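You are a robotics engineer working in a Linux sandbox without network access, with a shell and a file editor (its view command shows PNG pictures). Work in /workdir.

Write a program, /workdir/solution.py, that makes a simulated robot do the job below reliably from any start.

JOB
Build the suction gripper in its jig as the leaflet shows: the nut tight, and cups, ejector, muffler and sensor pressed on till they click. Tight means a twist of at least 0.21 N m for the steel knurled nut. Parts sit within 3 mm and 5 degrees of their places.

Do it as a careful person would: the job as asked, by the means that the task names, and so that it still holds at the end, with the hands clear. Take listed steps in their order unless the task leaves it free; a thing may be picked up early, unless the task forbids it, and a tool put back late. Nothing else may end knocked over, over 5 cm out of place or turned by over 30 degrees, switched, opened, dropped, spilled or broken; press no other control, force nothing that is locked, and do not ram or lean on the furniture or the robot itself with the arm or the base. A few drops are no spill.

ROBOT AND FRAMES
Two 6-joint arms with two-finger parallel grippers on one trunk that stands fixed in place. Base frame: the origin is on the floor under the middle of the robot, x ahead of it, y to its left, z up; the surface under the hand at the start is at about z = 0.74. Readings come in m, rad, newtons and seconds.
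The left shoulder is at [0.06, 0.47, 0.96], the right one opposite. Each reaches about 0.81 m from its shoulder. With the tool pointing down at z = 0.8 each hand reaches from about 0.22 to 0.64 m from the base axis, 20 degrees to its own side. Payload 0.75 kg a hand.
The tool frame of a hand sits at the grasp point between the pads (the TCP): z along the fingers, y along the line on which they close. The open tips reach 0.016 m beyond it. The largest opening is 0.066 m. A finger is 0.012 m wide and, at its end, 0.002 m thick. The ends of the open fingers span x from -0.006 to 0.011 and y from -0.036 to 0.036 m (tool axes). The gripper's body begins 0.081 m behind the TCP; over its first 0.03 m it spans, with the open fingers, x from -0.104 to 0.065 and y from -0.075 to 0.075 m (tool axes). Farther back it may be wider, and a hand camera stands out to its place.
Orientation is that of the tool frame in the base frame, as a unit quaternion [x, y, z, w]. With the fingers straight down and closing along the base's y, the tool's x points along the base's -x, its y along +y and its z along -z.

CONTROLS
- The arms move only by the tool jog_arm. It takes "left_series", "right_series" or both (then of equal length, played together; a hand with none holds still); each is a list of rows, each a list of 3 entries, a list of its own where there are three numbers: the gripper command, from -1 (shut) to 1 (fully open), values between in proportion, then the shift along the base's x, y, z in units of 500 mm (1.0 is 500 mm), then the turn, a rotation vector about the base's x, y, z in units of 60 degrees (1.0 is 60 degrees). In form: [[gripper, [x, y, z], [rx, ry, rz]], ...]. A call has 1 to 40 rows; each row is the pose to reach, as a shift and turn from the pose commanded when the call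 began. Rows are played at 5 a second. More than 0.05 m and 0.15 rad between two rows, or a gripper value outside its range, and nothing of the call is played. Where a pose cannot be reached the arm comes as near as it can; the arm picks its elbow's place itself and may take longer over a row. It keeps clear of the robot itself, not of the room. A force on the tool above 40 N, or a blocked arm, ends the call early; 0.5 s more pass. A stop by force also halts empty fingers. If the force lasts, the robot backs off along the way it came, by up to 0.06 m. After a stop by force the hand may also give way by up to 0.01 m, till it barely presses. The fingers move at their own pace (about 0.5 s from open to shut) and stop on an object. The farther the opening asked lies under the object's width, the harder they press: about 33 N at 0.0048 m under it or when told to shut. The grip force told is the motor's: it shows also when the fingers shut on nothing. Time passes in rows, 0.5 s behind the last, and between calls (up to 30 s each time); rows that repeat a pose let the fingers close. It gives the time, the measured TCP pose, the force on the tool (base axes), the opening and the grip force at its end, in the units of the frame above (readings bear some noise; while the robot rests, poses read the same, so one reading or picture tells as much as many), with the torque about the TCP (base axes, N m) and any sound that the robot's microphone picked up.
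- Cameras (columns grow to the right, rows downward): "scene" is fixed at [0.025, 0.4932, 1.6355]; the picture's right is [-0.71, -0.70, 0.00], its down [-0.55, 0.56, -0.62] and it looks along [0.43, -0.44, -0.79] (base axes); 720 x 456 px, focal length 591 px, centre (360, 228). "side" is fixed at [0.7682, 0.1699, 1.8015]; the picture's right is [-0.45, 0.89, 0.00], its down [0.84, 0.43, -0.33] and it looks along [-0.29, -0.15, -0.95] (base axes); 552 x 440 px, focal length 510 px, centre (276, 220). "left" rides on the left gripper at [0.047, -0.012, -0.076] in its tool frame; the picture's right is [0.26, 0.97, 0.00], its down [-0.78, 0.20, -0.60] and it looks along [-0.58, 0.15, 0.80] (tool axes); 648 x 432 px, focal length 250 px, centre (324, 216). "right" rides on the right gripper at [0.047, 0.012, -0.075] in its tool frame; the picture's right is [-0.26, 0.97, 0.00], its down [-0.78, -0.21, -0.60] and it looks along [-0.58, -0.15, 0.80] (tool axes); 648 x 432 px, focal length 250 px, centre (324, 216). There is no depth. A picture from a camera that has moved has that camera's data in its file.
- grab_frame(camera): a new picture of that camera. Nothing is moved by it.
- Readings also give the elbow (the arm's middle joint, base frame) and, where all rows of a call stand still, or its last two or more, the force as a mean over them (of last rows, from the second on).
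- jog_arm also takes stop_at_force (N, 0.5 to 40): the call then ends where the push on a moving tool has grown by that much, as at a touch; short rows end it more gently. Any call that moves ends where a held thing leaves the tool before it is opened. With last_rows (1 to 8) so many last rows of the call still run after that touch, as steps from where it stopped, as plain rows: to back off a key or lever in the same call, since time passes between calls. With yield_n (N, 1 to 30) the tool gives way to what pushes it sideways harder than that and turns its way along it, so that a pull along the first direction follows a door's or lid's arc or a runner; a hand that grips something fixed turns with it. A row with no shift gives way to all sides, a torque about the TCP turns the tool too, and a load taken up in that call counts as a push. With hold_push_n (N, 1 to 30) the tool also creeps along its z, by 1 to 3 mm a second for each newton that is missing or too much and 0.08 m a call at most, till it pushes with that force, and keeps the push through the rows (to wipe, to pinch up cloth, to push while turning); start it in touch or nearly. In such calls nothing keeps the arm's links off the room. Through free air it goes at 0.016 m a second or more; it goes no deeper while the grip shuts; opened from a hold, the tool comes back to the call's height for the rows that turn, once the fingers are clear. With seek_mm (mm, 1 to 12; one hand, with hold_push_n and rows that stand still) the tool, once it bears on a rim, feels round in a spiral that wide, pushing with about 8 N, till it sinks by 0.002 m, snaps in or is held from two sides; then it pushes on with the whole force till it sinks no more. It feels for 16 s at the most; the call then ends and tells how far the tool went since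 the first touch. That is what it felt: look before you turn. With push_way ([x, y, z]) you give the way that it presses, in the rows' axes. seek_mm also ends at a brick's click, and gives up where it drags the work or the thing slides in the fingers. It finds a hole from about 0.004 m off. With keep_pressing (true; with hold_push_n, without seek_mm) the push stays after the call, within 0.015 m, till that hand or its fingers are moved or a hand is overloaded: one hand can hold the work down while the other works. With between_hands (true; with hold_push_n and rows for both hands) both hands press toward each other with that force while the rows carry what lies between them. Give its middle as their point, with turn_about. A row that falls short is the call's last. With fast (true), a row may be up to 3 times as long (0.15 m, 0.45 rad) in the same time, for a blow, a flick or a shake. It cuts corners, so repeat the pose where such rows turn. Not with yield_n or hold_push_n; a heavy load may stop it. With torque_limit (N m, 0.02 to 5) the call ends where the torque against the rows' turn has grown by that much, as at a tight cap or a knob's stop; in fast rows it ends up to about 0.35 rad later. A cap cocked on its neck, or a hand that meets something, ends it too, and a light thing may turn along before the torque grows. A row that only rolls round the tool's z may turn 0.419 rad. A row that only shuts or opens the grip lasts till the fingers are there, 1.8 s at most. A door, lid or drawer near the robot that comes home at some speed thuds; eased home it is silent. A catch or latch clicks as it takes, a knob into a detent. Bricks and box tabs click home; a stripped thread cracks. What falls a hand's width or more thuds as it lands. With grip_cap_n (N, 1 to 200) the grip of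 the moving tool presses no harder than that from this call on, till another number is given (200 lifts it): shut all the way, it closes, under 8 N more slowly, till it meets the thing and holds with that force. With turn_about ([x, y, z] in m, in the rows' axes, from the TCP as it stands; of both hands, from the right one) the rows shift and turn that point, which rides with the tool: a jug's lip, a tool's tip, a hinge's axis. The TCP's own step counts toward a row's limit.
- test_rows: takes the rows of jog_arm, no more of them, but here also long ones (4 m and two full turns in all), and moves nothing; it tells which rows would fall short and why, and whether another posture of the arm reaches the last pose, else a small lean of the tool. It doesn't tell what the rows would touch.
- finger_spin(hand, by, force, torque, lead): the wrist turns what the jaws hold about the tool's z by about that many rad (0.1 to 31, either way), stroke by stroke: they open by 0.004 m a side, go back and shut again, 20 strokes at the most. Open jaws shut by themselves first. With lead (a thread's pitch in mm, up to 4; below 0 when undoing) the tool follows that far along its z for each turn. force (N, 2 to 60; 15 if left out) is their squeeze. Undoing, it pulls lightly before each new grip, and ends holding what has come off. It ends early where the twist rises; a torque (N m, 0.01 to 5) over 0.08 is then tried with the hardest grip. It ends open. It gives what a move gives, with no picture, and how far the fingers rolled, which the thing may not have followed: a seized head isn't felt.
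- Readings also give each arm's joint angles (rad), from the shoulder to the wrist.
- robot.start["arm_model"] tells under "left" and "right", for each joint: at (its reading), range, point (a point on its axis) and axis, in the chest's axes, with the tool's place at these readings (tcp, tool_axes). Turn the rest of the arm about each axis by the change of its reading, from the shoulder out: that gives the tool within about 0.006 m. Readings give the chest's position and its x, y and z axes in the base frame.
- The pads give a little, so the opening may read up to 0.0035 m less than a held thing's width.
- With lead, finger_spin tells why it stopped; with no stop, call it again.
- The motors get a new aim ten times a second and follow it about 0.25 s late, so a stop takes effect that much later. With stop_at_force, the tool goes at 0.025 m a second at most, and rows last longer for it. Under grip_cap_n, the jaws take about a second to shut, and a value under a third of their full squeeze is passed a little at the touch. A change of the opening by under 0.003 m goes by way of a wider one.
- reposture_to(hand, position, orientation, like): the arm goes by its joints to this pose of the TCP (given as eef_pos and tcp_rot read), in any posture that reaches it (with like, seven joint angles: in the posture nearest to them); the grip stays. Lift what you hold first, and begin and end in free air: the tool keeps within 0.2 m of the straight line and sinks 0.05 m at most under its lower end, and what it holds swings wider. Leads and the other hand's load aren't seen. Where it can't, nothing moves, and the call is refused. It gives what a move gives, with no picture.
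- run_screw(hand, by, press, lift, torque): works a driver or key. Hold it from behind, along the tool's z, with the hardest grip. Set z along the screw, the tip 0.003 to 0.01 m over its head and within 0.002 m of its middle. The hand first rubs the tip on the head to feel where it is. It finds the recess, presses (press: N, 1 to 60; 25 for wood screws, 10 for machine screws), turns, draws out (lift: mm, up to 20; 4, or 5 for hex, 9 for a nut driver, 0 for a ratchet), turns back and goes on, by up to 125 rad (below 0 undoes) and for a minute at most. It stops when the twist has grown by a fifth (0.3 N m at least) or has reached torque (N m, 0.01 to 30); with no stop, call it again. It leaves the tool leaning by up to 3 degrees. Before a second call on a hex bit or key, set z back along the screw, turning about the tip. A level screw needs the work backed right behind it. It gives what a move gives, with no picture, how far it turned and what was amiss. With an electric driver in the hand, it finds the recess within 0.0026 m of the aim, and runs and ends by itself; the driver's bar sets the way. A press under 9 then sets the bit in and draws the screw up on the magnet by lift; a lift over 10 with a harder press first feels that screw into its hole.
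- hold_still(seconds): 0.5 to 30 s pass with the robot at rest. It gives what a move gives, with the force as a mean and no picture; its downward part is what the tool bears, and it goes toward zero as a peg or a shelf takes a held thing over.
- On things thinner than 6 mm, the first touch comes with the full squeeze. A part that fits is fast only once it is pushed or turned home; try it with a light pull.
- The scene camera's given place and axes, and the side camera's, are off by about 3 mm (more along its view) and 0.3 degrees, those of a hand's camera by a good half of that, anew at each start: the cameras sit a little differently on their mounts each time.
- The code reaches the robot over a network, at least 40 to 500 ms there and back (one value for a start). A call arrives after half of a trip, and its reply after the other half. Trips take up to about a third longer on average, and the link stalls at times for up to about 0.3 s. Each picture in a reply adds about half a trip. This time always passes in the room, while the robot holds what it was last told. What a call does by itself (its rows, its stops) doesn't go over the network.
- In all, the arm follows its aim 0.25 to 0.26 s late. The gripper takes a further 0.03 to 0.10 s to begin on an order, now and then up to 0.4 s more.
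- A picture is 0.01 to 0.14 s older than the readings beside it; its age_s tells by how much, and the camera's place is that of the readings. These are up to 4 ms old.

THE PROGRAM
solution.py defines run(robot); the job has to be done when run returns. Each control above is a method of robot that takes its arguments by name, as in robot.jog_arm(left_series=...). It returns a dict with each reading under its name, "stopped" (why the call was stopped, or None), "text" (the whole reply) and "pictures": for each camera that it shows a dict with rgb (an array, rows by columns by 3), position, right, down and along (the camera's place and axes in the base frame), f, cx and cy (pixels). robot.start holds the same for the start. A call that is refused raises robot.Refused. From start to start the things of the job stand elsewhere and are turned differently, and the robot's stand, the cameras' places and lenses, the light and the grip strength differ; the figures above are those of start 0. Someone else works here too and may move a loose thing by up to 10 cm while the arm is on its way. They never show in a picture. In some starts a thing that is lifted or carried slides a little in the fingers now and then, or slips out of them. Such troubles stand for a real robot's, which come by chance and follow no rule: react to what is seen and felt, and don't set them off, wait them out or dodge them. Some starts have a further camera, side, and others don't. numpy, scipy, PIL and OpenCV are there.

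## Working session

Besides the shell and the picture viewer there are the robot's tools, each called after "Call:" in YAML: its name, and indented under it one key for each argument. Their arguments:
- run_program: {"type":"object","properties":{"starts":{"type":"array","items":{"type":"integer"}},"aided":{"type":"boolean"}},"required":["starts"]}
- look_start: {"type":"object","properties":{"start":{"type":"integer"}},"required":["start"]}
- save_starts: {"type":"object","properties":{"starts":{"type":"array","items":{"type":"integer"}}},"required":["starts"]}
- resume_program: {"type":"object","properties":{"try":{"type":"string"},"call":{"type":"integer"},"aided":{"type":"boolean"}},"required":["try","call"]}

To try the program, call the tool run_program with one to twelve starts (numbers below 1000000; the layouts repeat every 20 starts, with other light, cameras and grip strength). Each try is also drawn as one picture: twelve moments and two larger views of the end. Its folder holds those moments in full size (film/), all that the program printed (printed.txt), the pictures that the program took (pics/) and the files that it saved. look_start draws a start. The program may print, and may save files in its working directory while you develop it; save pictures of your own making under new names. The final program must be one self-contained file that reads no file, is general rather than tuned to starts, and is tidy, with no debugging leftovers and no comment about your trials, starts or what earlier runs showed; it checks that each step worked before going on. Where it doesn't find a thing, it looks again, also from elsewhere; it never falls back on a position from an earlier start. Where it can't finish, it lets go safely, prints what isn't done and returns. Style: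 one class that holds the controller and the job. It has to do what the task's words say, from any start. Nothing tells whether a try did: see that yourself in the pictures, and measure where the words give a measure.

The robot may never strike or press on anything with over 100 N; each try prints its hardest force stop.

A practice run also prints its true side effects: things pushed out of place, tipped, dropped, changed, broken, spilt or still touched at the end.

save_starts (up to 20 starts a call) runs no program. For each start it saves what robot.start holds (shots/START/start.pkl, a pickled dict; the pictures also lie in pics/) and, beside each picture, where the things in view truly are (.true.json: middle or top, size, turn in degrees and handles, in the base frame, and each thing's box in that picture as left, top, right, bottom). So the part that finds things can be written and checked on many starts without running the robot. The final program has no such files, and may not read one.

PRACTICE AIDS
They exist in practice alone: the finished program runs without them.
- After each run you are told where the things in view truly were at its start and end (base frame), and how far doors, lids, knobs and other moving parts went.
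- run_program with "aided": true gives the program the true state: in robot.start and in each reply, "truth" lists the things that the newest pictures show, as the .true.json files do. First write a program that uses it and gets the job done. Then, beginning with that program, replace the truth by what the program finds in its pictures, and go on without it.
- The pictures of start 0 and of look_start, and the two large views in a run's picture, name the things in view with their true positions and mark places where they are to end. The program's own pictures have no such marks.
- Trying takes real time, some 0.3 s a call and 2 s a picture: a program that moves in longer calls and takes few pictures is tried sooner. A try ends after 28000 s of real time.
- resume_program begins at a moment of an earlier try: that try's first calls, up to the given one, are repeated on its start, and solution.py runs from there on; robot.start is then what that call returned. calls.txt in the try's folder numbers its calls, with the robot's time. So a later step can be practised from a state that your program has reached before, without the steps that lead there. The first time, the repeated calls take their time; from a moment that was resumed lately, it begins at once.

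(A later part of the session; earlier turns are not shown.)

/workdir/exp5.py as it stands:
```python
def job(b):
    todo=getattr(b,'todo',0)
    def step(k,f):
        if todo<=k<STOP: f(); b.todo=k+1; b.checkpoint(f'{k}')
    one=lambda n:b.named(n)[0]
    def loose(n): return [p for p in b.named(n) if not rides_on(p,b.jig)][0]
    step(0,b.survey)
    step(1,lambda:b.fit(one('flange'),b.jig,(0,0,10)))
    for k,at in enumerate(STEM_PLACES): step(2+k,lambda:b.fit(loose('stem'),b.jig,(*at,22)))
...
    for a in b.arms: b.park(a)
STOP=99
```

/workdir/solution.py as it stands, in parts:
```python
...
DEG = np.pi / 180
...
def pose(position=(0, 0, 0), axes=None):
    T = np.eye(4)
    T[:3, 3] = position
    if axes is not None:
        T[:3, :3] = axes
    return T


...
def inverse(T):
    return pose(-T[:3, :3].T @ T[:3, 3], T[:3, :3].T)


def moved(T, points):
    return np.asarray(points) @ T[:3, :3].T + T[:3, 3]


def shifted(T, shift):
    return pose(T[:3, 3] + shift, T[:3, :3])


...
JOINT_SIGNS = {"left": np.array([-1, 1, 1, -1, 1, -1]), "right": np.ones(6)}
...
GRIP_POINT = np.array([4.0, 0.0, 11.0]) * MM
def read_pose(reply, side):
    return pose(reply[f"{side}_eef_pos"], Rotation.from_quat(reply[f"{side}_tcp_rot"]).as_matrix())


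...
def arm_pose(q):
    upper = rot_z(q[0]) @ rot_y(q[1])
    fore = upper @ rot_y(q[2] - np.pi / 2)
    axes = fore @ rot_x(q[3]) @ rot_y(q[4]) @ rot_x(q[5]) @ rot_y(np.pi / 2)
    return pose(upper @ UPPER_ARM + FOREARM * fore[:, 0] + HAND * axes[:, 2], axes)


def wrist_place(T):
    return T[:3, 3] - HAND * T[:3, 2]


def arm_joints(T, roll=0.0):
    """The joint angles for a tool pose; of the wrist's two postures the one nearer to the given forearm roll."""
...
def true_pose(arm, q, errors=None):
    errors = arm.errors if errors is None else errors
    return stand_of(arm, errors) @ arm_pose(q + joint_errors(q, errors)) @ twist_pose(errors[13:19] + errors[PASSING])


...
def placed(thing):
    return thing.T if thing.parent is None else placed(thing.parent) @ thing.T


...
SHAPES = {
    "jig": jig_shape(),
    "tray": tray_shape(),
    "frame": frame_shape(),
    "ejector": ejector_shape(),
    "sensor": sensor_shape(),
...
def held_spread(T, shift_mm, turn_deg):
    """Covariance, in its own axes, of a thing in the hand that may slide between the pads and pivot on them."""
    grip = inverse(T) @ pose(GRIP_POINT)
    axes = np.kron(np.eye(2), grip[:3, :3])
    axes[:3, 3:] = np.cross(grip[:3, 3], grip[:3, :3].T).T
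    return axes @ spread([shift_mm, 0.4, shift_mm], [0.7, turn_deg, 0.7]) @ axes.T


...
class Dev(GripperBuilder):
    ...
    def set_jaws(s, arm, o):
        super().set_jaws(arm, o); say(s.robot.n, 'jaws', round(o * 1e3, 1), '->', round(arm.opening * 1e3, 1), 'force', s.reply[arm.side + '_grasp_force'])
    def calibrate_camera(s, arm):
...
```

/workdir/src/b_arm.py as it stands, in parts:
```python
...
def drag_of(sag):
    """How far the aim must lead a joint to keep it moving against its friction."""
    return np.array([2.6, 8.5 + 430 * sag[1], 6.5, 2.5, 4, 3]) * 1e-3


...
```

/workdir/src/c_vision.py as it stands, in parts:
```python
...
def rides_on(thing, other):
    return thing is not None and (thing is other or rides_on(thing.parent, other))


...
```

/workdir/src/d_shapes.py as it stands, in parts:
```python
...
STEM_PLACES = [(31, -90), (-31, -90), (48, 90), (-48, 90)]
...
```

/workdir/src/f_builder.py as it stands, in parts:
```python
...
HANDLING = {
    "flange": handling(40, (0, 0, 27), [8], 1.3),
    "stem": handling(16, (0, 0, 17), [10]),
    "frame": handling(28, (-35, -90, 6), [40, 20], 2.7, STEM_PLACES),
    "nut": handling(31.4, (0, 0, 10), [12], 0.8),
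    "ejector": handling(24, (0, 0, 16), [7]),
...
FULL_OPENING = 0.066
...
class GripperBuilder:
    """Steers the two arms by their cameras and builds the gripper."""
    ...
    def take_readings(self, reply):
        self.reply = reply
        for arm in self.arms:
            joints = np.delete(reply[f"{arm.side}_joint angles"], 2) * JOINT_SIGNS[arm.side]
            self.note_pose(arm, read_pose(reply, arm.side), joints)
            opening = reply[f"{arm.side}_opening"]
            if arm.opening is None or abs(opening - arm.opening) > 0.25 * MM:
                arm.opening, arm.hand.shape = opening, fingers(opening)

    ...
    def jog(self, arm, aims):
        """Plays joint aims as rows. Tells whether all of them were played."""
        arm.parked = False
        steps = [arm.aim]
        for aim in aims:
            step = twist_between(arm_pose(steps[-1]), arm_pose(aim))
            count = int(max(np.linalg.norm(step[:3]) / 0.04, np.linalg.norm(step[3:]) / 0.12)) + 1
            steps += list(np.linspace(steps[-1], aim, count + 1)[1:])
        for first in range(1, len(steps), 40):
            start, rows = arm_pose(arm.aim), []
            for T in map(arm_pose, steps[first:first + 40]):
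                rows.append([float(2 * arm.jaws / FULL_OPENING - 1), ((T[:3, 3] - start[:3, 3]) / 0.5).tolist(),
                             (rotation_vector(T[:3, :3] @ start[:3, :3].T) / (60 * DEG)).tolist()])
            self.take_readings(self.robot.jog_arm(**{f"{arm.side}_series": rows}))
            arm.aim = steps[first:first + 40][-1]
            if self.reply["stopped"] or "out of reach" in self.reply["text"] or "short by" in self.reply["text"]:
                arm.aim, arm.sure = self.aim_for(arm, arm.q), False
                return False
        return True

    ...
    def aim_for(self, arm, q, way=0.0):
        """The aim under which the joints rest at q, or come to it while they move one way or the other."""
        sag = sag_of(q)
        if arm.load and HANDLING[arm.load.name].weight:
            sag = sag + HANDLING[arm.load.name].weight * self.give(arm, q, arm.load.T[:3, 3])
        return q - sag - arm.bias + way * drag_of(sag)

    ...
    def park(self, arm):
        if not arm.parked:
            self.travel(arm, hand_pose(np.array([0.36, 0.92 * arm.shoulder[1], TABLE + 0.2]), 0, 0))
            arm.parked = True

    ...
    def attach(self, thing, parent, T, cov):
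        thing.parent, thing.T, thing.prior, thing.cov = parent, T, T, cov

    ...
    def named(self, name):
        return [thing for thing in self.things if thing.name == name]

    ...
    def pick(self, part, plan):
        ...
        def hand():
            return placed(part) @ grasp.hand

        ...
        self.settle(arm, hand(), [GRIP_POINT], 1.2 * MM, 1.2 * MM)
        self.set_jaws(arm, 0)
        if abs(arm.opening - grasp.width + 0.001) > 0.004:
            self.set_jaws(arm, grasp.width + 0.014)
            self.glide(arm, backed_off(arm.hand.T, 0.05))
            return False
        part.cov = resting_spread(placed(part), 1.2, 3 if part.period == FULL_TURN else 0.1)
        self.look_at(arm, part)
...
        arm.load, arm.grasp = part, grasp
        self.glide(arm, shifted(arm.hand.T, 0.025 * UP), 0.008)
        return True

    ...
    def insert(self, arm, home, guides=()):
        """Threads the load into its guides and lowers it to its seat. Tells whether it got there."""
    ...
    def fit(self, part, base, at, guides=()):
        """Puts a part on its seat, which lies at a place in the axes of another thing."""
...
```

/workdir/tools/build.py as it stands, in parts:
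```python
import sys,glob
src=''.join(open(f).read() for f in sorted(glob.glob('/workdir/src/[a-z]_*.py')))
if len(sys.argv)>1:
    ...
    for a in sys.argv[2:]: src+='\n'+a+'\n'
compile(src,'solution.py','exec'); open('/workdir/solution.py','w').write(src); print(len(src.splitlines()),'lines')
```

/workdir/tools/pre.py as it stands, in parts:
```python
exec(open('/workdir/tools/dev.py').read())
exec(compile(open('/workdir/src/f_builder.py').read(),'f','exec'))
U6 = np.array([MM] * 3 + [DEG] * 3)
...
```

```bash
cd /workdir; python3 - <<'E'
p='src/f_builder.py'; s=open(p).read()
s=s.replace("        self.attach(part, arm.hand, inverse(arm.hand.T) @ placed(part), None)\n","        held = inverse(arm.hand.T) @ placed(part)\n        self.attach(part, arm.hand, held, held_spread(held, 0.6, 1.2))\n")
open(p,'w').write(s)
E
cat tools/build.py; cat > tools/mock.py <<'E'
# python3 tools/mock.py cp.pkl ... : runs the dev solution.py on an ideal robot without pictures, from checkpoints
import sys,os,pickle,time
os.chdir('/tmp'); src=open('/workdir/solution.py').read(); exec(compile(src,'solution.py','exec'))
class Fake:
    class Refused(Exception): pass
    def __init__(s): s.start={}; s.clock=0
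    def reply(s,text=''):
        r=dict(text=text,stopped=None,clock=s.clock)
        for a in s.b.arms:
            T=shifted(arm_pose(s.q[a.side]),a.shoulder); h=a.side
            r|={h+'_eef_pos':T[:3,3],h+'_tcp_rot':Rotation.from_matrix(T[:3,:3]).as_quat(),h+'_joint angles':np.insert(s.q[h]*JOINT_SIGNS[h],2,0),h+'_opening':s.o[h],h+'_force':[0,0,0],h+'_moment':[0,0,0],h+'_grasp_force':0}
        return r
    def hold_still(s,**k): return s.reply()
    def reposture_to(s,**k): return s.reply()
    def jog_arm(s,**k):
        for a in s.b.arms:
            rows=k.get(a.side+'_series')
            if not rows: continue
            assert 1<=len(rows)<=40
            P=np.array([[0]*6]+[r[1]+r[2] for r in rows]); s.clock+=0.2*len(rows)+0.8
            assert np.linalg.norm(np.diff(P[:,:3],axis=0),axis=1).max()<=0.1 and all(-1<=r[0]<=1 for r in rows)
            A=arm_pose(a.aim); T=pose(A[:3,3]+P[-1,:3]*0.5,Rotation.from_rotvec(P[-1,3:]*60*DEG).as_matrix()@A[:3,:3])
            assert np.linalg.norm(wrist_place(T))<0.606,'out of reach'
            aim=arm_joints(T,a.aim[3]); q=aim.copy()
            for _ in range(3): q=q+aim-s.b.aim_for(a,q)-a.bias
            s.q[a.side]=q; w=0
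            for t in s.b.things:
                if t.name in HANDLING and np.linalg.norm(moved(placed(t),HANDLING[t.name].grip)-moved(true_pose(a,q),GRIP_POINT))<0.006 or t is a.load: w=HANDLING[t.name].width-0.001
            s.o[a.side]=max(w,(rows[-1][0]+1)/2*FULL_OPENING)
        return s.reply('a click' if s.b.pressing else '')
class Mock(Dev):
    pressing=False
    def picture(s,arm): return None
    def look(s,arm,*things,view=None):
        for t in things: t.seen=True; t.T=t.prior
        return True
    def press(s,*a,**k):
        s.pressing=True; r=GripperBuilder.press(s,*a,**k); s.pressing=False; return r
    def checkpoint(s,tag): say('===',tag,s.robot.n,'clock',round(s.robot.r.clock),'cpu',round(time.process_time()))
def boss_merits(view,flange,others,yaws): return np.random.rand(len(yaws))
_say=say
def say(*a):
    _say(*a)
    if str(a[0]).startswith(('route','===','note')): print(*a)
for f in sys.argv[1:]:
    RESUME=os.path.join('/workdir',f); r=Fake(); b=Mock(r); r.b=b; r.q={a.side:a.q for a in b.arms}; r.o={a.side:a.opening for a in b.arms}
    for t in b.things: t.shape=SHAPES[t.name]
    print('#####',f)
    try: job(b)
    except Exception: print(traceback.format_exc()[-900:])
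E
python3 tools/build.py exp5.py; ls runs/022_start3/cp*; python3 tools/mock.py runs/022_start3/cp_*.pkl
```

```text
import sys,glob
src=''.join(open(f).read() for f in sorted(glob.glob('/workdir/src/[a-z]_*.py')))
if len(sys.argv)>1:
    src+='\n\n'+open('/workdir/tools/devtail.py').read()+'\n'+open(sys.argv[1]).read()
    for a in sys.argv[2:]: src+='\n'+a+'\n'
compile(src,'solution.py','exec'); open('/workdir/solution.py','w').write(src); print(len(src.splitlines()),'lines')
1622 lines
runs/022_start3/cp_38.pkl
##### runs/022_start3/cp_38.pkl
route left flange 4.5 final tilt [37.99 38.  ] heading [-60.   -43.55] to [539.88  33.95 750.  ] cpu 0.3
Traceback (most recent call last):
  File "/workdir/tools/mock.py", line 49, in <module>
    try: job(b)
         ~~~^^^
  File "solution.py", line 1618, in job
  File "solution.py", line 1614, in step
  File "solution.py", line 1618, in <lambda>
  File "solution.py", line 1507, in fit
RuntimeError: insert failed
```

```bash
cd /workdir; tail -22 /tmp/log.txt | cut -c1-200
```

```text
42 jaws 0.0 -> 39.0 force 0
   # 43 jog_arm None ['']
43 glide left by [ 0.  0. 25.] miss [-0.01  0.04 -0.  ] qerr [-0. -0.  1.  0. -1. -1.] F [0, 0, 0]
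   # 44 jog_arm None ['']
44 travel left tcp [467.45  40.33 938.61] q [-0.82  0.46  1.47 -0.03  0.54 -0.01] miss [-0.03  0.04 -0.02] t 18.2
   # 45 jog_arm None ['']
45 travel right tcp [403.66 -65.01 841.98] q [ 0.91  0.47  1.81 -0.12  0.28  0.08] miss [-0.59 -0.59  0.45] t 23.0
   # 46 jog_arm None ['']
46 travel left tcp [468.54  41.02 938.61] q [-0.72  0.49  1.42 -0.46  0.67  0.7 ] miss [-0.01  0.04 -0.02] t 26.0
   # 47 jog_arm None ['']
47 travel left tcp [469.79  41.3  938.61] q [-0.65  0.59  1.26 -0.64  0.94  1.13] miss [-0.    0.02 -0.02] t 28.6
   # 48 jog_arm None ['']
48 travel right tcp [ 363.34 -432.53  951.01] q [ 0.17 -0.15  2.12 -0.08  1.18  0.2 ] miss [-0.66 -0.13  0.01] t 33.4
boss yaw in jig 8.039421685036885 
   # 49 jog_arm None ['']
49 travel left tcp [523.21  35.3  834.45] q [-0.9   0.86  1.11  0.67  0.79 -1.23] miss [-0.01  0.   -0.01] t 39.199999999999996
   # 50 jog_arm None ['']
50 glide left by [ 13.    -1.03 -34.31] miss [-0.01  0.   -0.  ] qerr [-0. -0.  0.  0. -0. -0.] F [0, 0, 0]
   # 51 jog_arm None ['']
      height -15.3 off [ -2.78   3.03 -15.26   0.8    0.68  -0.11] bias [array([ 0.  ,  0.02, -0.05, -0.01,  0.05,  0.06])]
   # 52 jog_arm None ['']
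52 glide left by [ 2.38 -2.44 12.22] miss [ 3.48 -3.43 16.82] qerr [ -0. -23.  -6.  -0.   4.  -0.] F [0, 0, 0]
```

```bash
cd /workdir; python3 - <<'E'
p='tools/mock.py'; s=open(p).read()
old=s[s.index("            A=arm_pose(a.aim); T="):s.index("            s.q[a.side]=q; w=0")]
new='''            A=arm_pose(a.aim); q=s.q[a.side]
            for row in P[1:]:
                T=pose(A[:3,3]+row[:3]*0.5,Rotation.from_rotvec(row[3:]*60*DEG).as_matrix()@A[:3,:3])
                assert np.linalg.norm(wrist_place(T))<0.606,'out of reach'
                aim=arm_joints(T,q[3]); r=aim.copy()
                for _ in range(3): r=r+aim-s.b.aim_for(a,r)-a.bias
                d=drag_of(r-aim); q=np.clip(q,r-d,r+d)
'''
s=s.replace(old,new); open(p,'w').write(s)
E
python3 tools/mock.py runs/022_start3/cp_*.pkl runs/022_start1/cp_*.pkl
```

```text
##### runs/022_start3/cp_38.pkl
route left flange 4.5 final tilt [37.99 38.  ] heading [-60.   -43.55] to [539.88  33.95 750.  ] cpu 0.3
=== 1 55 clock 52 cpu 1
route left stem 7.9 relay tilt [13.96 14.  ] heading [-24.84 -60.  ] to [380.  -0. 740.] cpu 1.0
route right stem 3.4 final tilt [30. 30.] heading [60.   46.45] to [573.14 -55.24 762.  ] cpu 0.5
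=== 2 84 clock 125 cpu 3
route left stem 6.3 relay tilt [13.96 14.  ] heading [-24.84 -60.  ] to [380.  -0. 740.] cpu 1.1
route right stem 1.9 final tilt [26. 26.] heading [60.   46.45] to [511.16 -56.8  762.  ] cpu 0.5
=== 3 113 clock 200 cpu 5
route left stem 3.0 final tilt [25.95 26.  ] heading [ -9.84 -28.55] to [585.59 125.13 762.  ] cpu 0.3
=== 4 128 clock 238 cpu 6
route left stem 1.1 final tilt [ 9.95 10.  ] heading [ -9.84 -43.55] to [489.62 122.71 762.  ] cpu 0.3
=== 5 143 clock 273 cpu 6
route right frame 2.7 final tilt [25.98 26.  ] heading [16.99  1.45] to [539.88  33.95 784.  ] cpu 0.0
=== 6 160 clock 318 cpu 7
##### runs/022_start1/cp_38.pkl
route left flange 4.5 final tilt [38. 38.] heading [-60.   -46.14] to [531.39  33.63 750.  ] cpu 0.3
=== 1 55 clock 52 cpu 8
route left stem 7.9 relay tilt [17.8 18. ] heading [-17.56 -60.  ] to [380.  -0. 740.] cpu 1.0
route right stem 3.4 final tilt [30. 30.] heading [45.   28.86] to [560.59 -56.97 762.  ] cpu 0.4
=== 2 83 clock 123 cpu 9
route left stem 6.4 relay tilt [17.8 18. ] heading [-17.56 -60.  ] to [380.  -0. 740.] cpu 1.1
route right stem 1.9 final tilt [22. 22.] heading [45.   43.86] to [498.61 -55.74 762.  ] cpu 0.5
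=== 3 112 clock 198 cpu 11
route left stem 2.6 final tilt [25.8 26. ] heading [-17.56 -31.14] to [581.17 122.66 762.  ] cpu 0.3
=== 4 127 clock 236 cpu 12
route left stem 1.1 final tilt [ 9.81 10.  ] heading [ -2.56 -31.14] to [485.18 124.56 762.  ] cpu 0.3
=== 5 142 clock 271 cpu 12
route right frame 2.6 final tilt [21.99 22.  ] heading [-10.77  -1.14] to [531.39  33.63 784.  ] cpu 0.0
=== 6 159 clock 315 cpu 13
```

```bash
cd /workdir; cat > exp5.py <<'E'
def job(b):
    todo=getattr(b,'todo',0)
    def step(k,f):
        if todo<=k<STOP and k not in SKIP: f(); b.todo=k+1; b.checkpoint(f'{k}')
    one=lambda n:b.named(n)[0]
    def loose(n): return [p for p in b.named(n) if not rides_on(p,b.jig)][0]
    step(0,b.survey)
    step(1,lambda:b.fit(one('flange'),b.jig,(0,0,10)))
    for k,at in enumerate(STEM_PLACES): step(2+k,lambda:b.fit(loose('stem'),b.jig,(*at,22)))
    step(6,lambda:b.fit(one('frame'),b.jig,(0,0,44)))
    step(8,lambda:b.fit(one('ejector'),one('frame'),(0,52,8)))
    step(9,lambda:b.fit(one('sensor'),one('frame'),(0,-52,8)))
    step(10,lambda:b.fit(one('muffler'),one('ejector'),(6.5,0,25)))
    for k,at in enumerate(STEM_PLACES): step(11+k,lambda:b.fit(loose('sleeve'),one('frame'),(*at,8)))
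    for k,at in enumerate(STEM_PLACES): step(15+k,lambda:b.fit(loose('cup'),one('frame'),(*at,28)))
    for a in b.arms: b.park(a)
STOP=99
SKIP=()
E
python3 tools/build.py exp5.py; python3 tools/mock.py runs/022_start3/cp_*.pkl runs/022_start12/cp_*.pkl | grep -v "===" | cut -c1-130
```

```text
1628 lines
##### runs/022_start3/cp_38.pkl
route left flange 4.5 final tilt [37.99 38.  ] heading [-60.   -43.55] to [539.88  33.95 750.  ] cpu 0.4
route left stem 7.9 relay tilt [13.96 14.  ] heading [-24.84 -60.  ] to [380.  -0. 740.] cpu 1.2
route right stem 3.4 final tilt [30. 30.] heading [60.   46.45] to [573.14 -55.24 762.  ] cpu 0.5
route left stem 6.3 relay tilt [13.96 14.  ] heading [-24.84 -60.  ] to [380.  -0. 740.] cpu 1.2
route right stem 1.9 final tilt [26. 26.] heading [60.   46.45] to [511.16 -56.8  762.  ] cpu 0.5
route left stem 3.0 final tilt [25.95 26.  ] heading [ -9.84 -28.55] to [585.59 125.13 762.  ] cpu 0.3
route left stem 1.1 final tilt [ 9.95 10.  ] heading [ -9.84 -43.55] to [489.62 122.71 762.  ] cpu 0.3
route right frame 2.7 final tilt [25.98 26.  ] heading [16.99  1.45] to [539.88  33.95 784.  ] cpu 0.0
route right ejector 10.5 relay tilt [10.01 10.  ] heading [24.55 -0.  ] to [380.  -0. 740.] cpu 1.3
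route left ejector 4.3 final tilt [26. 26.] heading [0.   1.45] to [538.57  85.94 792.  ] cpu 0.2
route right sensor 11.7 relay tilt [18. 18.] heading [16.62 60.  ] to [380.  -0. 740.] cpu 1.4
route right sensor 7.2 final tilt [30. 30.] heading [59.98  1.45] to [541.19 -18.03 792.  ] cpu 2.2
route right muffler 5.9 relay tilt [18. 18.] heading [ 7.62 60.  ] to [380.  -0. 740.] cpu 1.0
route left muffler 1.5 final tilt [26. 26.] heading [-60.01 -43.55] to [545.06  86.1  817.  ] cpu 0.5
route left sleeve 7.1 relay tilt [13.96 14.  ] heading [-24.84 -60.  ] to [380.  -0. 740.] cpu 1.4
route right sleeve 2.7 final tilt [30. 30.] heading [60.   46.45] to [573.14 -55.24 792.  ] cpu 0.6
route left sleeve 5.5 relay tilt [13.96 14.  ] heading [-24.84 -60.  ] to [380.  -0. 740.] cpu 1.4
route right sleeve 1.0 final tilt [26. 26.] heading [60.   46.45] to [511.16 -56.8  792.  ] cpu 0.6
route left sleeve 2.7 final tilt [21.96 22.  ] heading [-24.84 -28.55] to [585.59 125.13 792.  ] cpu 0.3
route left sleeve 0.3 final tilt [13.95 14.  ] heading [ -9.84 -43.55] to [489.62 122.71 792.  ] cpu 0.2
route left cup 7.1 relay tilt [13.97 14.  ] heading [-39.84 -60.  ] to [380.  -0. 740.] cpu 1.3
route right cup 2.7 final tilt [30. 30.] heading [60.   46.45] to [573.14 -55.24 812.  ] cpu 0.5
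route left cup 5.5 relay tilt [13.96 14.  ] heading [-24.84 -60.  ] to [380.  -0. 740.] cpu 1.3
route right cup 1.1 final tilt [26. 26.] heading [60.   46.45] to [511.16 -56.8  812.  ] cpu 0.5
route left cup 3.5 final tilt [17.96 18.  ] heading [-24.84 -28.55] to [585.59 125.13 812.  ] cpu 0.3
route left cup 0.3 final tilt [13.95 14.  ] heading [ -9.84 -43.55] to [489.62 122.71 812.  ] cpu 0.2
##### runs/022_start12/cp_38.pkl
route right flange 6.4 final tilt [38. 38.] heading [-30.    40.58] to [530.79  24.88 750.  ] cpu 0.9
route left stem 8.6 relay tilt [25.96 26.  ] heading [-24.5 -60. ] to [380.  -0. 740.] cpu 1.0
route right stem 3.4 final tilt [30. 30.] heading [45.01 40.58] to [554.77 -67.24 762.  ] cpu 0.5
route left stem 6.5 final tilt [33.98 34.  ] heading [ -9.5  -49.42] to [492.95 -62.46 762.  ] cpu 1.1
route left stem 2.5 final tilt [29.98 30.  ] heading [ -9.5  -34.42] to [585.58 110.91 762.  ] cpu 0.3
route left stem 1.2 final tilt [13.98 14.  ] heading [ -9.5  -34.42] to [489.87 118.31 762.  ] cpu 0.3
route right frame 2.7 final tilt [22.01 22.  ] heading [-4.91 -4.42] to [530.79  24.88 784.  ] cpu 0.0
route right ejector 10.7 relay tilt [14. 14.] heading [-1.45 -0.  ] to [380.  -0. 740.] cpu 1.9
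route left ejector 4.8 final tilt [26. 26.] heading [ 0.   -4.42] to [534.8   76.72 792.  ] cpu 0.1
route right sensor 11.3 final tilt [30. 30.] heading [26.74 -4.42] to [526.78 -26.97 792.  ] cpu 1.8
route right muffler 6.1 relay tilt [18. 18.] heading [ 3.17 45.  ] to [380.  -0. 740.] cpu 0.9
route left muffler 1.4 final tilt [30. 30.] heading [-60.   -49.42] to [541.28  76.22 817.  ] cpu 0.4
route left sleeve 7.2 relay tilt [17.96 18.  ] heading [-24.5 -60. ] to [380.  -0. 740.] cpu 1.1
route right sleeve 2.7 final tilt [30. 30.] heading [45.   40.58] to [554.77 -67.24 792.  ] cpu 0.5
route left sleeve 5.6 relay tilt [17.96 18.  ] heading [-24.5 -60. ] to [380.  -0. 740.] cpu 1.2
route right sleeve 1.0 final tilt [26. 26.] heading [45.01 40.58] to [492.95 -62.46 792.  ] cpu 0.4
route left sleeve 2.0 final tilt [25.98 26.  ] heading [ -9.5  -34.42] to [585.58 110.91 792.  ] cpu 0.3
route left sleeve 0.3 final tilt [13.98 14.  ] heading [ -9.5  -49.42] to [489.87 118.31 792.  ] cpu 0.2
route left cup 7.3 relay tilt [17.96 18.  ] heading [-24.5 -60. ] to [380.  -0. 740.] cpu 1.2
route right cup 2.7 final tilt [30. 30.] heading [45.01 40.58] to [554.77 -67.24 812.  ] cpu 0.5
route left cup 5.7 relay tilt [17.96 18.  ] heading [-24.5 -60. ] to [380.  -0. 740.] cpu 1.1
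route right cup 1.1 final tilt [26. 26.] heading [45.   40.58] to [492.95 -62.46 812.  ] cpu 0.4
route left cup 2.6 final tilt [21.98 22.  ] heading [ -9.5  -34.42] to [585.58 110.91 812.  ] cpu 0.3
route left cup 0.4 final tilt [13.98 14.  ] heading [ -9.5  -49.42] to [489.87 118.31 812.  ] cpu 0.2
```

Call:
run_program:
  starts: [3,12,1]
  aided: true

```text
start 3: the program ran to its end; ended at 428 s after 228 calls; force stops 0; side effects: cup stem is still touched; picture: runs/023_start3/film.png
truly, at the start (base frame, m): round tool flange middle [0.399, -0.139, 0.767], turned -58.0 degrees; orange gripper frame middle [0.63, -0.214, 0.761], turned -75.0 degrees; steel cup stem middle [0.53, 0.381, 0.779], turned -86.0 degrees; red spring sleeve middle [0.471, 0.378, 0.758], turned -86.0 degrees; steel cup stem middle [0.534, 0.327, 0.779], turned -86.0 degrees; red spring sleeve middle [0.474, 0.323, 0.758], turned -86.0 degrees; steel cup stem middle [0.538, 0.272, 0.779], turned -86.0 degrees; red spring sleeve middle [0.478, 0.268, 0.758], turned -86.0 degrees; steel cup stem middle [0.541, 0.217, 0.779], turned -86.0 degrees; red spring sleeve middle [0.481, 0.213, 0.758], turned -86.0 degrees; blue suction cup middle [0.411, 0.374, 0.764], turned -86.0 degrees; blue suction cup middle [0.414, 0.319, 0.764], turned -86.0 degrees; blue suction cup middle [0.418, 0.264, 0.764], turned -86.0 degrees; blue suction cup middle [0.421, 0.209, 0.764], turned -86.0 degrees; steel knurled nut middle [0.489, -0.233, 0.747], turned -94.0 degrees; black vacuum ejector middle [0.378, -0.301, 0.752], turned -67.0 degrees
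truly, at the end (base frame, m): round tool flange middle [0.535, 0.03, 0.777], turned 0.0 degrees; orange gripper frame middle [0.63, -0.214, 0.761], turned -75.0 degrees; steel cup stem middle [0.53, 0.381, 0.779], turned -86.0 degrees; red spring sleeve middle [0.471, 0.378, 0.758], turned -86.0 degrees; steel cup stem middle [0.534, 0.327, 0.779], turned -86.0 degrees; red spring sleeve middle [0.474, 0.323, 0.758], turned -86.0 degrees; steel cup stem middle [0.506, -0.059, 0.801], turned -136.0 degrees; red spring sleeve middle [0.478, 0.268, 0.758], turned -86.0 degrees; steel cup stem middle [0.566, -0.06, 0.793], turned -135.0 degrees; red spring sleeve middle [0.481, 0.213, 0.758], turned -86.0 degrees; blue suction cup middle [0.411, 0.374, 0.764], turned -86.0 degrees; blue suction cup middle [0.414, 0.319, 0.764], turned -86.0 degrees; blue suction cup middle [0.418, 0.264, 0.764], turned -86.0 degrees; blue suction cup middle [0.421, 0.209, 0.764], turned -86.0 degrees; steel knurled nut middle [0.489, -0.233, 0.747], turned -94.0 degrees; black vacuum ejector middle [0.378, -0.301, 0.752], turned -67.0 degrees
                                                        ~~~~~^^^^^^^^^^^^^^^^^^^^^^^^^^^^^^
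  File "solution.py", line 1507, in fit
    raise RuntimeError("insert failed")
RuntimeError: insert failed

calls 228

start 12: the program ran to its end; ended at 297 s after 141 calls; force stops 0; side effects: tool flange is still touched; picture: runs/023_start12/film.png
truly, at the start (base frame, m): round tool flange middle [0.482, -0.16, 0.767], turned -104.0 degrees; orange gripper frame middle [0.594, -0.211, 0.761], turned -90.0 degrees; steel cup stem middle [0.615, 0.451, 0.779], turned -80.0 degrees; red spring sleeve middle [0.556, 0.441, 0.758], turned -80.0 degrees; steel cup stem middle [0.624, 0.397, 0.779], turned -80.0 degrees; red spring sleeve middle [0.565, 0.387, 0.758], turned -80.0 degrees; steel cup stem middle [0.634, 0.343, 0.779], turned -80.0 degrees; red spring sleeve middle [0.575, 0.333, 0.758], turned -80.0 degrees; steel cup stem middle [0.643, 0.289, 0.779], turned -80.0 degrees; red spring sleeve middle [0.584, 0.278, 0.758], turned -80.0 degrees; blue suction cup middle [0.497, 0.431, 0.764], turned -80.0 degrees; blue suction cup middle [0.506, 0.376, 0.764], turned -80.0 degrees; blue suction cup middle [0.516, 0.322, 0.764], turned -80.0 degrees; blue suction cup middle [0.525, 0.268, 0.764], turned -80.0 degrees; steel knurled nut middle [0.402, -0.146, 0.747], turned -114.0 degrees; black vacuum ejector middle [0.459, -0.229, 0.752], turned -87.0 degrees
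truly, at the end (base frame, m): round tool flange middle [0.536, 0.031, 0.785], turned 1.0 degrees; orange gripper frame middle [0.594, -0.211, 0.761], turned -90.0 degrees; steel cup stem middle [0.615, 0.451, 0.779], turned -80.0 degrees; red spring sleeve middle [0.556, 0.441, 0.758], turned -80.0 degrees; steel cup stem middle [0.624, 0.397, 0.779], turned -80.0 degrees; red spring sleeve middle [0.565, 0.387, 0.758], turned -80.0 degrees; steel cup stem middle [0.634, 0.343, 0.779], turned -80.0 degrees; red spring sleeve middle [0.575, 0.333, 0.758], turned -80.0 degrees; steel cup stem middle [0.643, 0.289, 0.779], turned -80.0 degrees; red spring sleeve middle [0.584, 0.278, 0.758], turned -80.0 degrees; blue suction cup middle [0.497, 0.431, 0.764], turned -80.0 degrees; blue suction cup middle [0.506, 0.376, 0.764], turned -80.0 degrees; blue suction cup middle [0.516, 0.322, 0.764], turned -80.0 degrees; blue suction cup middle [0.525, 0.268, 0.764], turned -80.0 degrees; steel knurled nut middle [0.402, -0.146, 0.747], turned -114.0 degrees; black vacuum ejector middle [0.459, -0.229, 0.752], turned -87.0 degrees
:b.fit(one('flange'),b.jig,(0,0,10)))
                  ~~~~~^^^^^^^^^^^^^^^^^^^^^^^^^^^^^^
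  File "solution.py", line 1507, in fit
    raise RuntimeError("insert failed")
RuntimeError: insert failed

calls 141

start 1: the program ran to its end; ended at 760 s after 426 calls; force stops 1, the hardest at 40 N; side effects: vacuum gauge is still touched; picture: runs/023_start1/film.png
truly, at the start (base frame, m): round tool flange middle [0.401, -0.138, 0.767], turned -86.0 degrees; orange gripper frame middle [0.625, -0.195, 0.761], turned -100.0 degrees; steel cup stem middle [0.563, 0.404, 0.779], turned -91.0 degrees; red spring sleeve middle [0.503, 0.405, 0.758], turned -91.0 degrees; steel cup stem middle [0.561, 0.349, 0.779], turned -91.0 degrees; red spring sleeve middle [0.501, 0.35, 0.758], turned -91.0 degrees; steel cup stem middle [0.56, 0.294, 0.779], turned -91.0 degrees; red spring sleeve middle [0.5, 0.295, 0.758], turned -91.0 degrees; steel cup stem middle [0.558, 0.239, 0.779], turned -91.0 degrees; red spring sleeve middle [0.498, 0.24, 0.758], turned -91.0 degrees; blue suction cup middle [0.443, 0.407, 0.764], turned -91.0 degrees; blue suction cup middle [0.441, 0.352, 0.764], turned -91.0 degrees; blue suction cup middle [0.44, 0.297, 0.764], turned -91.0 degrees; blue suction cup middle [0.439, 0.242, 0.764], turned -91.0 degrees; steel knurled nut middle [0.403, -0.248, 0.747], turned -81.0 degrees; black vacuum ejector middle [0.431, -0.309, 0.752], turned -128.0 degrees
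truly, at the end (base frame, m): round tool flange middle [0.535, 0.03, 0.777], turned -90.0 degrees; orange gripper frame middle [0.535, 0.031, 0.791], turned -90.0 degrees; steel cup stem middle [0.487, 0.12, 0.793], turned -135.0 degrees; red spring sleeve middle [0.502, 0.405, 0.758], turned -91.0 degrees; steel cup stem middle [0.583, 0.121, 0.793], turned -104.0 degrees; red spring sleeve middle [0.5, 0.35, 0.758], turned -91.0 degrees; steel cup stem middle [0.504, -0.06, 0.793], turned -135.0 degrees; red spring sleeve middle [0.499, 0.295, 0.758], turned -91.0 degrees; steel cup stem middle [0.566, -0.059, 0.793], turned -134.0 degrees; red spring sleeve middle [0.498, 0.24, 0.758], turned -91.0 degrees; blue suction cup middle [0.442, 0.406, 0.764], turned -91.0 degrees; blue suction cup middle [0.44, 0.351, 0.764], turned -91.0 degrees; blue suction cup middle [0.439, 0.297, 0.764], turned -91.0 degrees; blue suction cup middle [0.438, 0.242, 0.764], turned -91.0 degrees; steel knurled nut middle [0.403, -0.248, 0.747], turned -81.0 degrees; black vacuum ejector middle [0.529, 0.083, 0.805], turned -90.0 degrees
or'),one('frame'),(0,-52,8)))
                  ~~~~~^^^^^^^^^^^^^^^^^^^^^^^^^^^^^^^^^^^^^^
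  File "solution.py", line 1507, in fit
    raise RuntimeError("insert failed")
RuntimeError: insert failed

calls 426
```

```bash
cd /workdir; cat > tools/lg.sh <<'E'
#!/bin/bash
# lg.sh run from to [width] : log lines between call numbers
awk -v a=$2 -v b=$3 '{ if ($1 ~ /^[0-9]+$/) n=$1; if (n>=a && n<=b) print }' /workdir/runs/$1/log.txt | sed -E 's/ +/ /g; s/\[ /[/g; s/bias.*//; s/ ?\]/]/g' | cut -c1-${4:-170}
E
chmod +x tools/lg.sh; tools/lg.sh 023_start12 58 100
```

```text
58 travel left tcp [363.28 432.67 950.63] q [-0.17 -0.18 2.15 0. 1.17 -0.18] miss [-0.72 0.37 -0.37] t 143.4
boss yaw in jig 11.124748649464593 true [479. -38. 927.] yaw 102.0 tilt 0 d [9.15 -0. -0.47]
59 travel right tcp [528.18 7.58 839.82] q [0.67 1.02 0.78 0.56 0.89 -1.01] miss [1.52 -0.31 5.07] t 146.6
60 look right anch hand [-0.59 0.32 0.55 -0.11 -0.2 -0.24] sup 0.84
 flange ok [0.81 0.96] v1.0 moved [-0.22 0.13 -0.08 0.13 0.09 0.] at [529.49 11.66 800.3] true [534. 17. 827.] yaw 91.0 tilt 0 d [4.71 5.33 -0.3]
61 glide right by [1.59 13.2 -38.79] miss [0.08 0.89 2.08] qerr [1. -5. 4. 1. -4. -6.] F [13.5, 10.5, -3.0]
62 look right anch hand [-0.06 0.48 -0.09 0.03 -0.02 -0.02] sup 0.82
 flange ok [0.84 0.96] v1.0 moved [-0.02 -0.01 0.01 -0.01 0.01 -0.] at [530.66 25.16 763.13] true [535. 30. 790.] yaw 91.0 tilt 0 d [4.49 4.88 -0.13]
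63 nudge [-0.15 0.3 2.13] -> [1.45 0.97 6.71] want [-0. -0. -3. -5. 3. 10.] got [-0. -0. -15. -7. 9. 15.]
64 nudge [1.45 0.97 6.71] -> [-0.18 -0.01 -1.62] want [-0. 10. 3. 3. -3. -6.] got [-0. 12. 2. 4. -3. -7.]
65 nudge [-0.18 -0.01 -1.62] -> [0.38 -0.35 -1.29] want [-0. 0. -1. -1. 0. -2.] got [-0. 0. -2. -4. 1. -0.]
66 look right anch hand [-0.02 0.05 0.05 0.02 -0.02 -0.01] sup 0.82
 flange ok [0.84 0.96] v1.0 moved [-0.02 -0.01 -0. -0.02 0.03 -0.] at [531.19 23.64 759.09] true [535. 29. 786.] yaw 91.0 tilt 0 d [3.82 5.23 -0.09]
67 nudge [0.37 -1.23 -1.91] -> [0.52 0.52 -0.32] want [0. -0. -0. 9. -1. -8.] got [0. -1. -0. 10. -2. -11.]
68 nudge [0.52 0.52 -0.32] -> [1.17 -0.08 -0.34] want [-0. -0. -0. -3. -1. 15.] got [-0. -0. -0. -5. -2. 16.]
69 nudge [1.17 -0.08 -0.34] -> [-1.25 -0.97 -1.36] want [-0. -0. 0. 3. 7. -7.] got [-0. -0. 1. 2. 11. -7.]
70 nudge [-1.25 -0.97 -1.36] -> [-0.94 -0.16 -2.86] want [0. -0. 3. 6. -10. -2.] got [0. -1. 9. 9. -13. -7.]
71 look right anch hand [-0.12 0.04 0.07 0.01 -0.01 -0.02] sup 0.81
 flange ok [0.84 0.95] v1.0 moved [0.02 0. -0.01 0.01 -0.03 -0.] at [529.93 23.96 757.67] true [534. 29. 784.] yaw 91.0 tilt 0 d [3.91 5.13 -0.67]
72 nudge [-0.89 -0.9 -3.33] -> [-0.6 -0.77 -1.52] want [-0. -1. -7. -1. 6. 1.] got [-1. -1. -5. -1. 5. -2.]
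73 nudge [-0.6 -0.77 -1.52] -> [-0.02 0.28 -2.11] want [0. -0. 2. 5. -7. -0.] got [0. -0. 5. 8. -11. -1.]
74 nudge [-0.02 0.28 -2.11] -> [0.29 0.01 -2.33] want [-0. -0. 1. -0. -1. -4.] got [-0. -0. 2. -1. -2. -0.]
75 nudge [0.29 0.01 -2.33] -> [1.29 0.22 0.9] want [-0. 0. -11. -6. 12. 3.] got [-0. 0. -12. -7. 10. 5.]
77 look right anch hand [0.01 -0.01 -0.01 -0.05 -0.01 -0.02] sup 0.83
 flange ok [0.83 0.95] v1.0 moved [-0.01 0.03 -0.02 0.05 0.03 0.] at [534. 26.21 758.27] true [538. 31. 785.] yaw 91.0 tilt 1 d [4.19 5.28 -0.27]
 height 8.3 off [1.58 -3.07 8.27 -0.31 -1.06 0.11] 
78 glide right by [-2.92 -0.64 3.32] miss [-1.02 -0.31 -3.34] qerr [-1. 3. 7. 10. -4. -5.] F [13.9, 9.9, -3.3]
79 look right anch hand [-0.09 -0.11 -0.09 0.04 0. 0.02] sup 0.82
 flange ok [0.85 0.95] v1.0 moved [0. -0.03 0. -0.03 -0. -0.] at [529.58 23.84 757.5] true [534. 29. 784.] yaw 91.0 tilt 1 d [4.19 5.21 -0.49]
80 nudge [-1.24 -1.02 -3.5] -> [0.74 0.38 1.77] want [0. -1. -11. -3. 5. -2.] got [1. -1. -15. -7. 7. -3.]
81 nudge [0.74 0.38 1.77] -> [-0.22 0.27 0.7] want [4. -0. -0. -16. -0. 20.] got [4. -0. -0. -17. -0. 22.]
82 look right anch hand [0.09 0.02 0.13 0.02 -0.02 0.01] sup 0.82
 flange ok [0.83 0.96] v1.0 moved [-0.03 0.02 0.03 -0.01 -0.01 0.] at [530.69 24. 761.24] true [535. 29. 788.] yaw 91.0 tilt 1 d [4.3 4.76 -0.24]
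83 nudge [-0.13 -0.86 0.24] -> [-0.75 -0.25 1.5] want [-0. 0. -1. 5. 2. -10.] got [-1. 0. -4. 7. 7. -10.]
84 nudge [-0.75 -0.25 1.5] -> [-0.22 -0.6 -2.56] want [-0. 2. 5. 3. -11. 2.] got [-0. 4. 6. 3. -13. 3.]
85 nudge [-0.22 -0.6 -2.56] -> [0.21 0.31 -1.34] want [-2. -0. -0. 13. -0. -12.] got [-1. -0. -0. 9. -2. -10.]
86 look right anch hand [0.08 0.22 -0.02 -0.02 -0.01 -0.01] sup 0.81
 flange ok [0.83 0.96] v1.0 moved [0.02 -0.03 -0.02 -0.04 0.01 -0.] at [530.92 24.18 758.96] true [535. 29. 786.] yaw 91.0 tilt 0 d [4.03 4.88 0.04]
87 nudge [0.11 -0.68 -2.04] -> [-0.9 0.29 -3.36] want [0. -0. 3. 5. -2. -7.] got [1. -1. 7. 6. -7. -5.]
88 nudge [-0.9 0.29 -3.36] -> [-0.74 -0.3 -2.51] want [-0. -2. -5. -7. 6. 5.] got [-0. -1. -1. -3. 4. 1.]
89 nudge [-0.74 -0.3 -2.51] -> [-0.04 -0.89 -1.81] want [-0. -1. -5. -4. 3. 4.] got [-0. -2. 0. -4. -0. 2.]
90 nudge [-0.04 -0.89 -1.81] -> [-0.95 -0.02 -2.18] want [0. 0. 1. 6. -0. -10.] got [0. 0. 2. 7. -1. -12.]
92 look right anch hand [0.02 -0.23 0.06 -0. -0.01 0.01] sup 0.82
 flange ok [0.84 0.95] v1.0 moved [-0. 0.02 0.01 0.05 -0.02 -0.] at [533.45 27.8 758.29] true [537. 33. 785.] yaw 91.0 tilt 1 d [3.72 5.65 -0.29]
 height 8.3 off [3.13 -2.4 8.29 -0.27 -0.97 -0.21] 
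93 glide right by [-2.38 -2.3 3.29] miss [-0.02 0.54 -1.97] qerr [0. 8. -10. 1. 4. 3.] F [6.4, 5.2, -3.9]
94 look right anch hand [0.05 -0.17 -0.14 0.04 0.01 -0.02] sup 0.82
 flange ok [0.84 0.95] v1.0 moved [-0. -0.01 -0.01 -0.02 0.02 0.] at [530.72 24.42 759.16] true [535. 30. 786.] yaw 91.0 tilt 0 d [4.13 5.55 -0.16]
95 nudge [-0.09 -0.44 -1.84] -> [0.11 0.54 -0.59] want [0. -0. -0. 3. -0. -8.] got [1. -1. -1. 3. -1. -5.]
96 look right anch hand [-0.1 0.16 0.05 -0.01 -0.02 0.] sup 0.83
 flange ok [0.85 0.96] v1.0 moved [-0.01 0.01 -0. 0.04 0. -0.] at [530.81 24.62 759.88] true [535. 30. 787.] yaw 91.0 tilt 0 d [4.07 5.42 0.12]
98 look right anch hand [0.08 0.32 -0.03 -0.02 0.01 0.] sup 0.81
 flange ok [0.83 0.96] v1.0 moved [0.01 0. -0.01 0. 0.01 -0.] at [531.34 25.63 757.16] true [536. 30. 784.] yaw 91.0 tilt 1 d [4.67 4.69 -0.15]
 height 7.2 off [0.81 -0.46 7.16 0.03 -0.67 0.29] 
99 glide right by [-0.53 -0.31 4.4] miss [0.76 -0.68 -0.18] qerr [-2. -0. 2. 3. -3. -4.] F [8.8, 8.0, -4.7]
100 look right anch hand [0.05 -0.21 0.03 -0.02 -0.01 -0.02] sup 0.83
 flange ok [0.85 0.96] v1.0 moved [-0.01 -0.01 0. -0.03 0.04 0.] at [531.8 23.51 760.75] true [536. 29. 788.] yaw 91.0 tilt 0 d [4.18 5.52 0.25]
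```

```bash
cd /workdir; for r in 3 12 1; do echo "--- $r"; grep -E "height|^route|checkpoint|press|#" runs/023_start$r/log.txt | sed -E 's/ +/ /g; s/\[ /[/g; s/bias.*//; s/ ?\]/]/g' | cut -c1-150; done
```

```text
--- 3
=== checkpoint 0 38 clock 87.4 cpu 19
route left flange 4.5 final tilt [37.99 38.] heading [-60. -43.82] to [539.78 25.69 750.] cpu 0.4
 height 6.9 off [0.82 -0.94 6.94 -0.36 0.46 -0.23] 
 height 0.3 off [0.39 -0.27 0.26 0.14 0.01 -0.07] 
=== checkpoint 1 82 clock 171.5 cpu 28
route left stem 7.7 relay tilt [13.98 14.] heading [-25.1 -60.] to [380. -0. 740.] cpu 1.1
route right stem 3.4 final tilt [30. 30.] heading [59.7 46.18] to [572.63 -63.65 762.] cpu 0.5
 height 9.9 off [2.37 -0.24 9.95 -0.19 0.29 -0.14] 
 height 3.3 off [-0.5 0.07 3.29 -0.16 0.7 0.05] 
=== checkpoint 2 140 clock 273.9 cpu 39
route left stem 6.2 relay tilt [13.8 14.] heading [-25.09 -60.] to [380. -0. 740.] cpu 1.1
route right stem 1.9 final tilt [25.99 26.] heading [59.87 46.18] to [510.64 -64.93 762.] cpu 0.6
 height 9.3 off [2.16 0.22 9.32 -0.48 0.28 0.01] 
 height 8.0 off [0.55 -0.06 8.01 -0.37 1.96 0.04] 
 height 8.2 off [0.53 -0.16 8.18 -0.61 1.83 -0.25] 
 height 8.3 off [2.12 -0.17 8.35 -0.72 2.67 -0.17] 
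 height 7.7 off [1.72 -0.29 7.73 0.01 0.13 -0.51] 
 height 7.8 off [0.93 -0.29 7.84 -0.27 1.27 -0.37] 
 if todo<=k<STOP and k not in SKIP: f(); b.todo=k+1; b.checkpoint(f'{k}')
--- 12
=== checkpoint 0 38 clock 94.1 cpu 20
route right flange 6.3 final tilt [38. 38.] heading [-30. 40.57] to [530.82 24.86 750.] cpu 0.9
 height 8.3 off [1.58 -3.07 8.27 -0.31 -1.06 0.11] 
 height 8.3 off [3.13 -2.4 8.29 -0.27 -0.97 -0.21] 
 height 7.2 off [0.81 -0.46 7.16 0.03 -0.67 0.29] 
 height 8.0 off [2.07 -1.02 7.96 0.42 -1.29 0.16] 
 height 6.9 off [0.6 -0.36 6.91 0.11 -0.48 -0.05] 
 height 7.6 off [1.27 -0.98 7.63 0.3 -0.58 0.11] 
 if todo<=k<STOP and k not in SKIP: f(); b.todo=k+1; b.checkpoint(f'{k}')
--- 1
=== checkpoint 0 38 clock 86.0 cpu 19
route left flange 4.5 final tilt [38.01 38.] heading [-60. -46.19] to [531.41 33.64 750.] cpu 0.4
 height 0.6 off [0.23 -0.34 0.55 -0.29 -0.05 0.19] 
=== checkpoint 1 72 clock 150.4 cpu 26
route left stem 7.9 relay tilt [17.8 18.] heading [-17.64 -60.] to [380. -0. 740.] cpu 1.1
route right stem 3.4 final tilt [29.99 30.] heading [44.89 28.81] to [560.52 -56.99 762.] cpu 0.4
 height 7.6 off [1.01 -0.07 7.6 0.01 1.17 -0.05] 
 height 9.9 off [3.24 -0.93 9.94 0.42 -0.49 0.35] 
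 height 8.2 off [1.47 -0.06 8.21 0.4 0.75 0.12] 
 height 1.4 off [0.08 -0.29 1.43 0.32 0.63 0.34] 
=== checkpoint 2 152 clock 287.4 cpu 41
route left stem 6.4 relay tilt [17.76 18.] heading [-17.79 -60.] to [380. -0. 740.] cpu 1.1
route right stem 1.9 final tilt [26. 26.] heading [44.97 43.81] to [498.54 -55.7 762.] cpu 0.4
 height 7.6 off [0.79 -0.11 7.6 0.17 1.36 -0.15] 
 height 0.8 off [-0.83 0.53 0.81 0.56 0.52 0.3] 
=== checkpoint 3 209 clock 391.6 cpu 52
route left stem 2.6 final tilt [25.65 26.] heading [-17.77 -31.19] to [581.27 122.62 762.] cpu 0.3
 height 0.9 off [-0.55 0.2 0.94 0.33 0.39 -0.04] 
=== checkpoint 4 243 clock 450.9 cpu 58
route left stem 1.1 final tilt [9.75 10.] heading [-2.71 -31.19] to [485.29 124.62 762.] cpu 0.3
 height 7.2 off [0.59 -0.08 7.19 -0.03 -0.48 0.13] 
 height 7.2 off [0.37 -0.02 7.15 0.03 0.49 0.28] 
 height 2.5 off [0.08 -0.04 2.47 -0.04 0.59 -0.06] 
=== checkpoint 5 277 clock 504.1 cpu 65
route right frame 2.6 final tilt [21.99 22.] heading [-10.82 -1.19] to [531.41 33.64 784.] cpu 0.0
 height 29.0 off [-0.54 -1.07 27.25 -0.87 0.79 0.15] 
 height 10.9 off [-0.43 -0.37 10.32 -0.11 0.74 -0.19] 
=== checkpoint 6 313 clock 567.6 cpu 73
route right ejector 10.7 relay tilt [10. 10.] heading [-38.56 -0.] to [380. -0. 740.] cpu 2.2
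route left ejector 4.3 final tilt [26. 25.72] heading [-0.07 -1.49] to [532.91 85.78 791.82] cpu 0.1
 height 0.3 off [0.52 -0.12 0.35 0.19 -0.57 0.11] 
 # 365 jog_arm None ['heard: snap']
365 press 5 False part [534.29 85.9 790.93] F [1.3, -0.1, 6.2] open 23.400000000000002
366 press 8 False part [534.1 86.11 790.88] F [8.6, -8.0, 10.5] open 23.400000000000002
367 press 11 False part [533.61 86.8 791.03] F [3.2, -3.2, 13.1] open 23.400000000000002
368 press 14 False part [533.43 87.17 791.05] F [16.5, -15.4, 15.5] open 23.400000000000002
369 press 17 False part [533.24 87.31 791.22] F [20.8, -18.8, 16.4] open 23.400000000000002
370 press 20 False part [533.09 87.34 791.2] F [9.8, -6.5, 18.6] open 23.400000000000002
371 press 23 False part [533.08 87.39 791.23] F [12.0, -10.7, 19.0] open 23.400000000000002
 # 372 jog_arm stopped in row 3 (left hand): the force on the tool passed its limit at 40 N (the readings are from after the stop); the commanded pose
372 press 26 False part [533.03 87.1 791.41] F [-3.4, 4.5, -1.5] open 23.400000000000002
 # 373 jog_arm None ['stops so far: 1, the hardest at 40 N']
 # 374 jog_arm None ['stops so far: 1, the hardest at 40 N']
 # 375 jog_arm None ['stops so far: 1, the hardest at 40 N']
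 # 377 hold_still None ['stops so far: 1, the hardest at 40 N']
=== checkpoint 8 377 clock 680.4 cpu 84
route right sensor 7.1 final tilt [30. 29.72] heading [-7.84 -1.49] to [530.2 -18.18 791.8] cpu 1.2
 # 378 reposture_to None ['stops so far: 1, the hardest at 40 N']
 # 379 jog_arm None ['stops so far: 1, the hardest at 40 N']
 # 380 jog_arm None ['stops so far: 1, the hardest at 40 N']
 # 382 jog_arm None ['stops so far: 1, the hardest at 40 N']
 # 384 jog_arm None ['stops so far: 1, the hardest at 40 N']
 # 386 jog_arm None ['stops so far: 1, the hardest at 40 N']
 # 388 jog_arm None ['stops so far: 1, the hardest at 40 N']
 # 389 jog_arm None ['stops so far: 1, the hardest at 40 N']
 # 390 jog_arm None ['stops so far: 1, the hardest at 40 N']
 # 391 jog_arm None ['stops so far: 1, the hardest at 40 N']
 # 393 jog_arm None ['stops so far: 1, the hardest at 40 N']
 # 395 jog_arm None ['stops so far: 1, the hardest at 40 N']
 # 397 jog_arm None ['stops so far: 1, the hardest at 40 N']
 height 9.1 off [1.67 1.79 9.1 0.57 0.09 0.42] 
 # 399 jog_arm None ['stops so far: 1, the hardest at 40 N']
 # 401 jog_arm None ['stops so far: 1, the hardest at 40 N']
 height 9.1 off [1.08 1.54 9.07 0.52 -0.5 0.32] 
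 # 403 jog_arm None ['stops so far: 1, the hardest at 40 N']
 # 405 jog_arm None ['stops so far: 1, the hardest at 40 N']
 # 406 jog_arm None ['stops so far: 1, the hardest at 40 N']
 # 407 jog_arm None ['stops so far: 1, the hardest at 40 N']
 # 409 jog_arm None ['stops so far: 1, the hardest at 40 N']
 height 8.7 off [2.37 2.3 8.71 0.22 -0.07 0.45] 
 # 411 jog_arm None ['stops so far: 1, the hardest at 40 N']
 # 413 jog_arm None ['stops so far: 1, the hardest at 40 N']
 # 415 jog_arm None ['stops so far: 1, the hardest at 40 N']
 height 8.8 off [2.07 1.26 8.79 0.07 -0.66 0.02] 
 # 417 jog_arm None ['stops so far: 1, the hardest at 40 N']
 # 419 jog_arm None ['stops so far: 1, the hardest at 40 N']
 # 421 jog_arm None ['stops so far: 1, the hardest at 40 N']
 height 8.6 off [2.34 1.05 8.6 0.14 -0.48 0.19] 
 # 423 jog_arm None ['stops so far: 1, the hardest at 40 N']
 # 425 jog_arm None ['stops so far: 1, the hardest at 40 N']
 height 8.6 off [2.58 1.78 8.6 0.04 -0.61 0.37] 
 if todo<=k<STOP and k not in SKIP: f(); b.todo=k+1; b.checkpoint(f'{k}')
```

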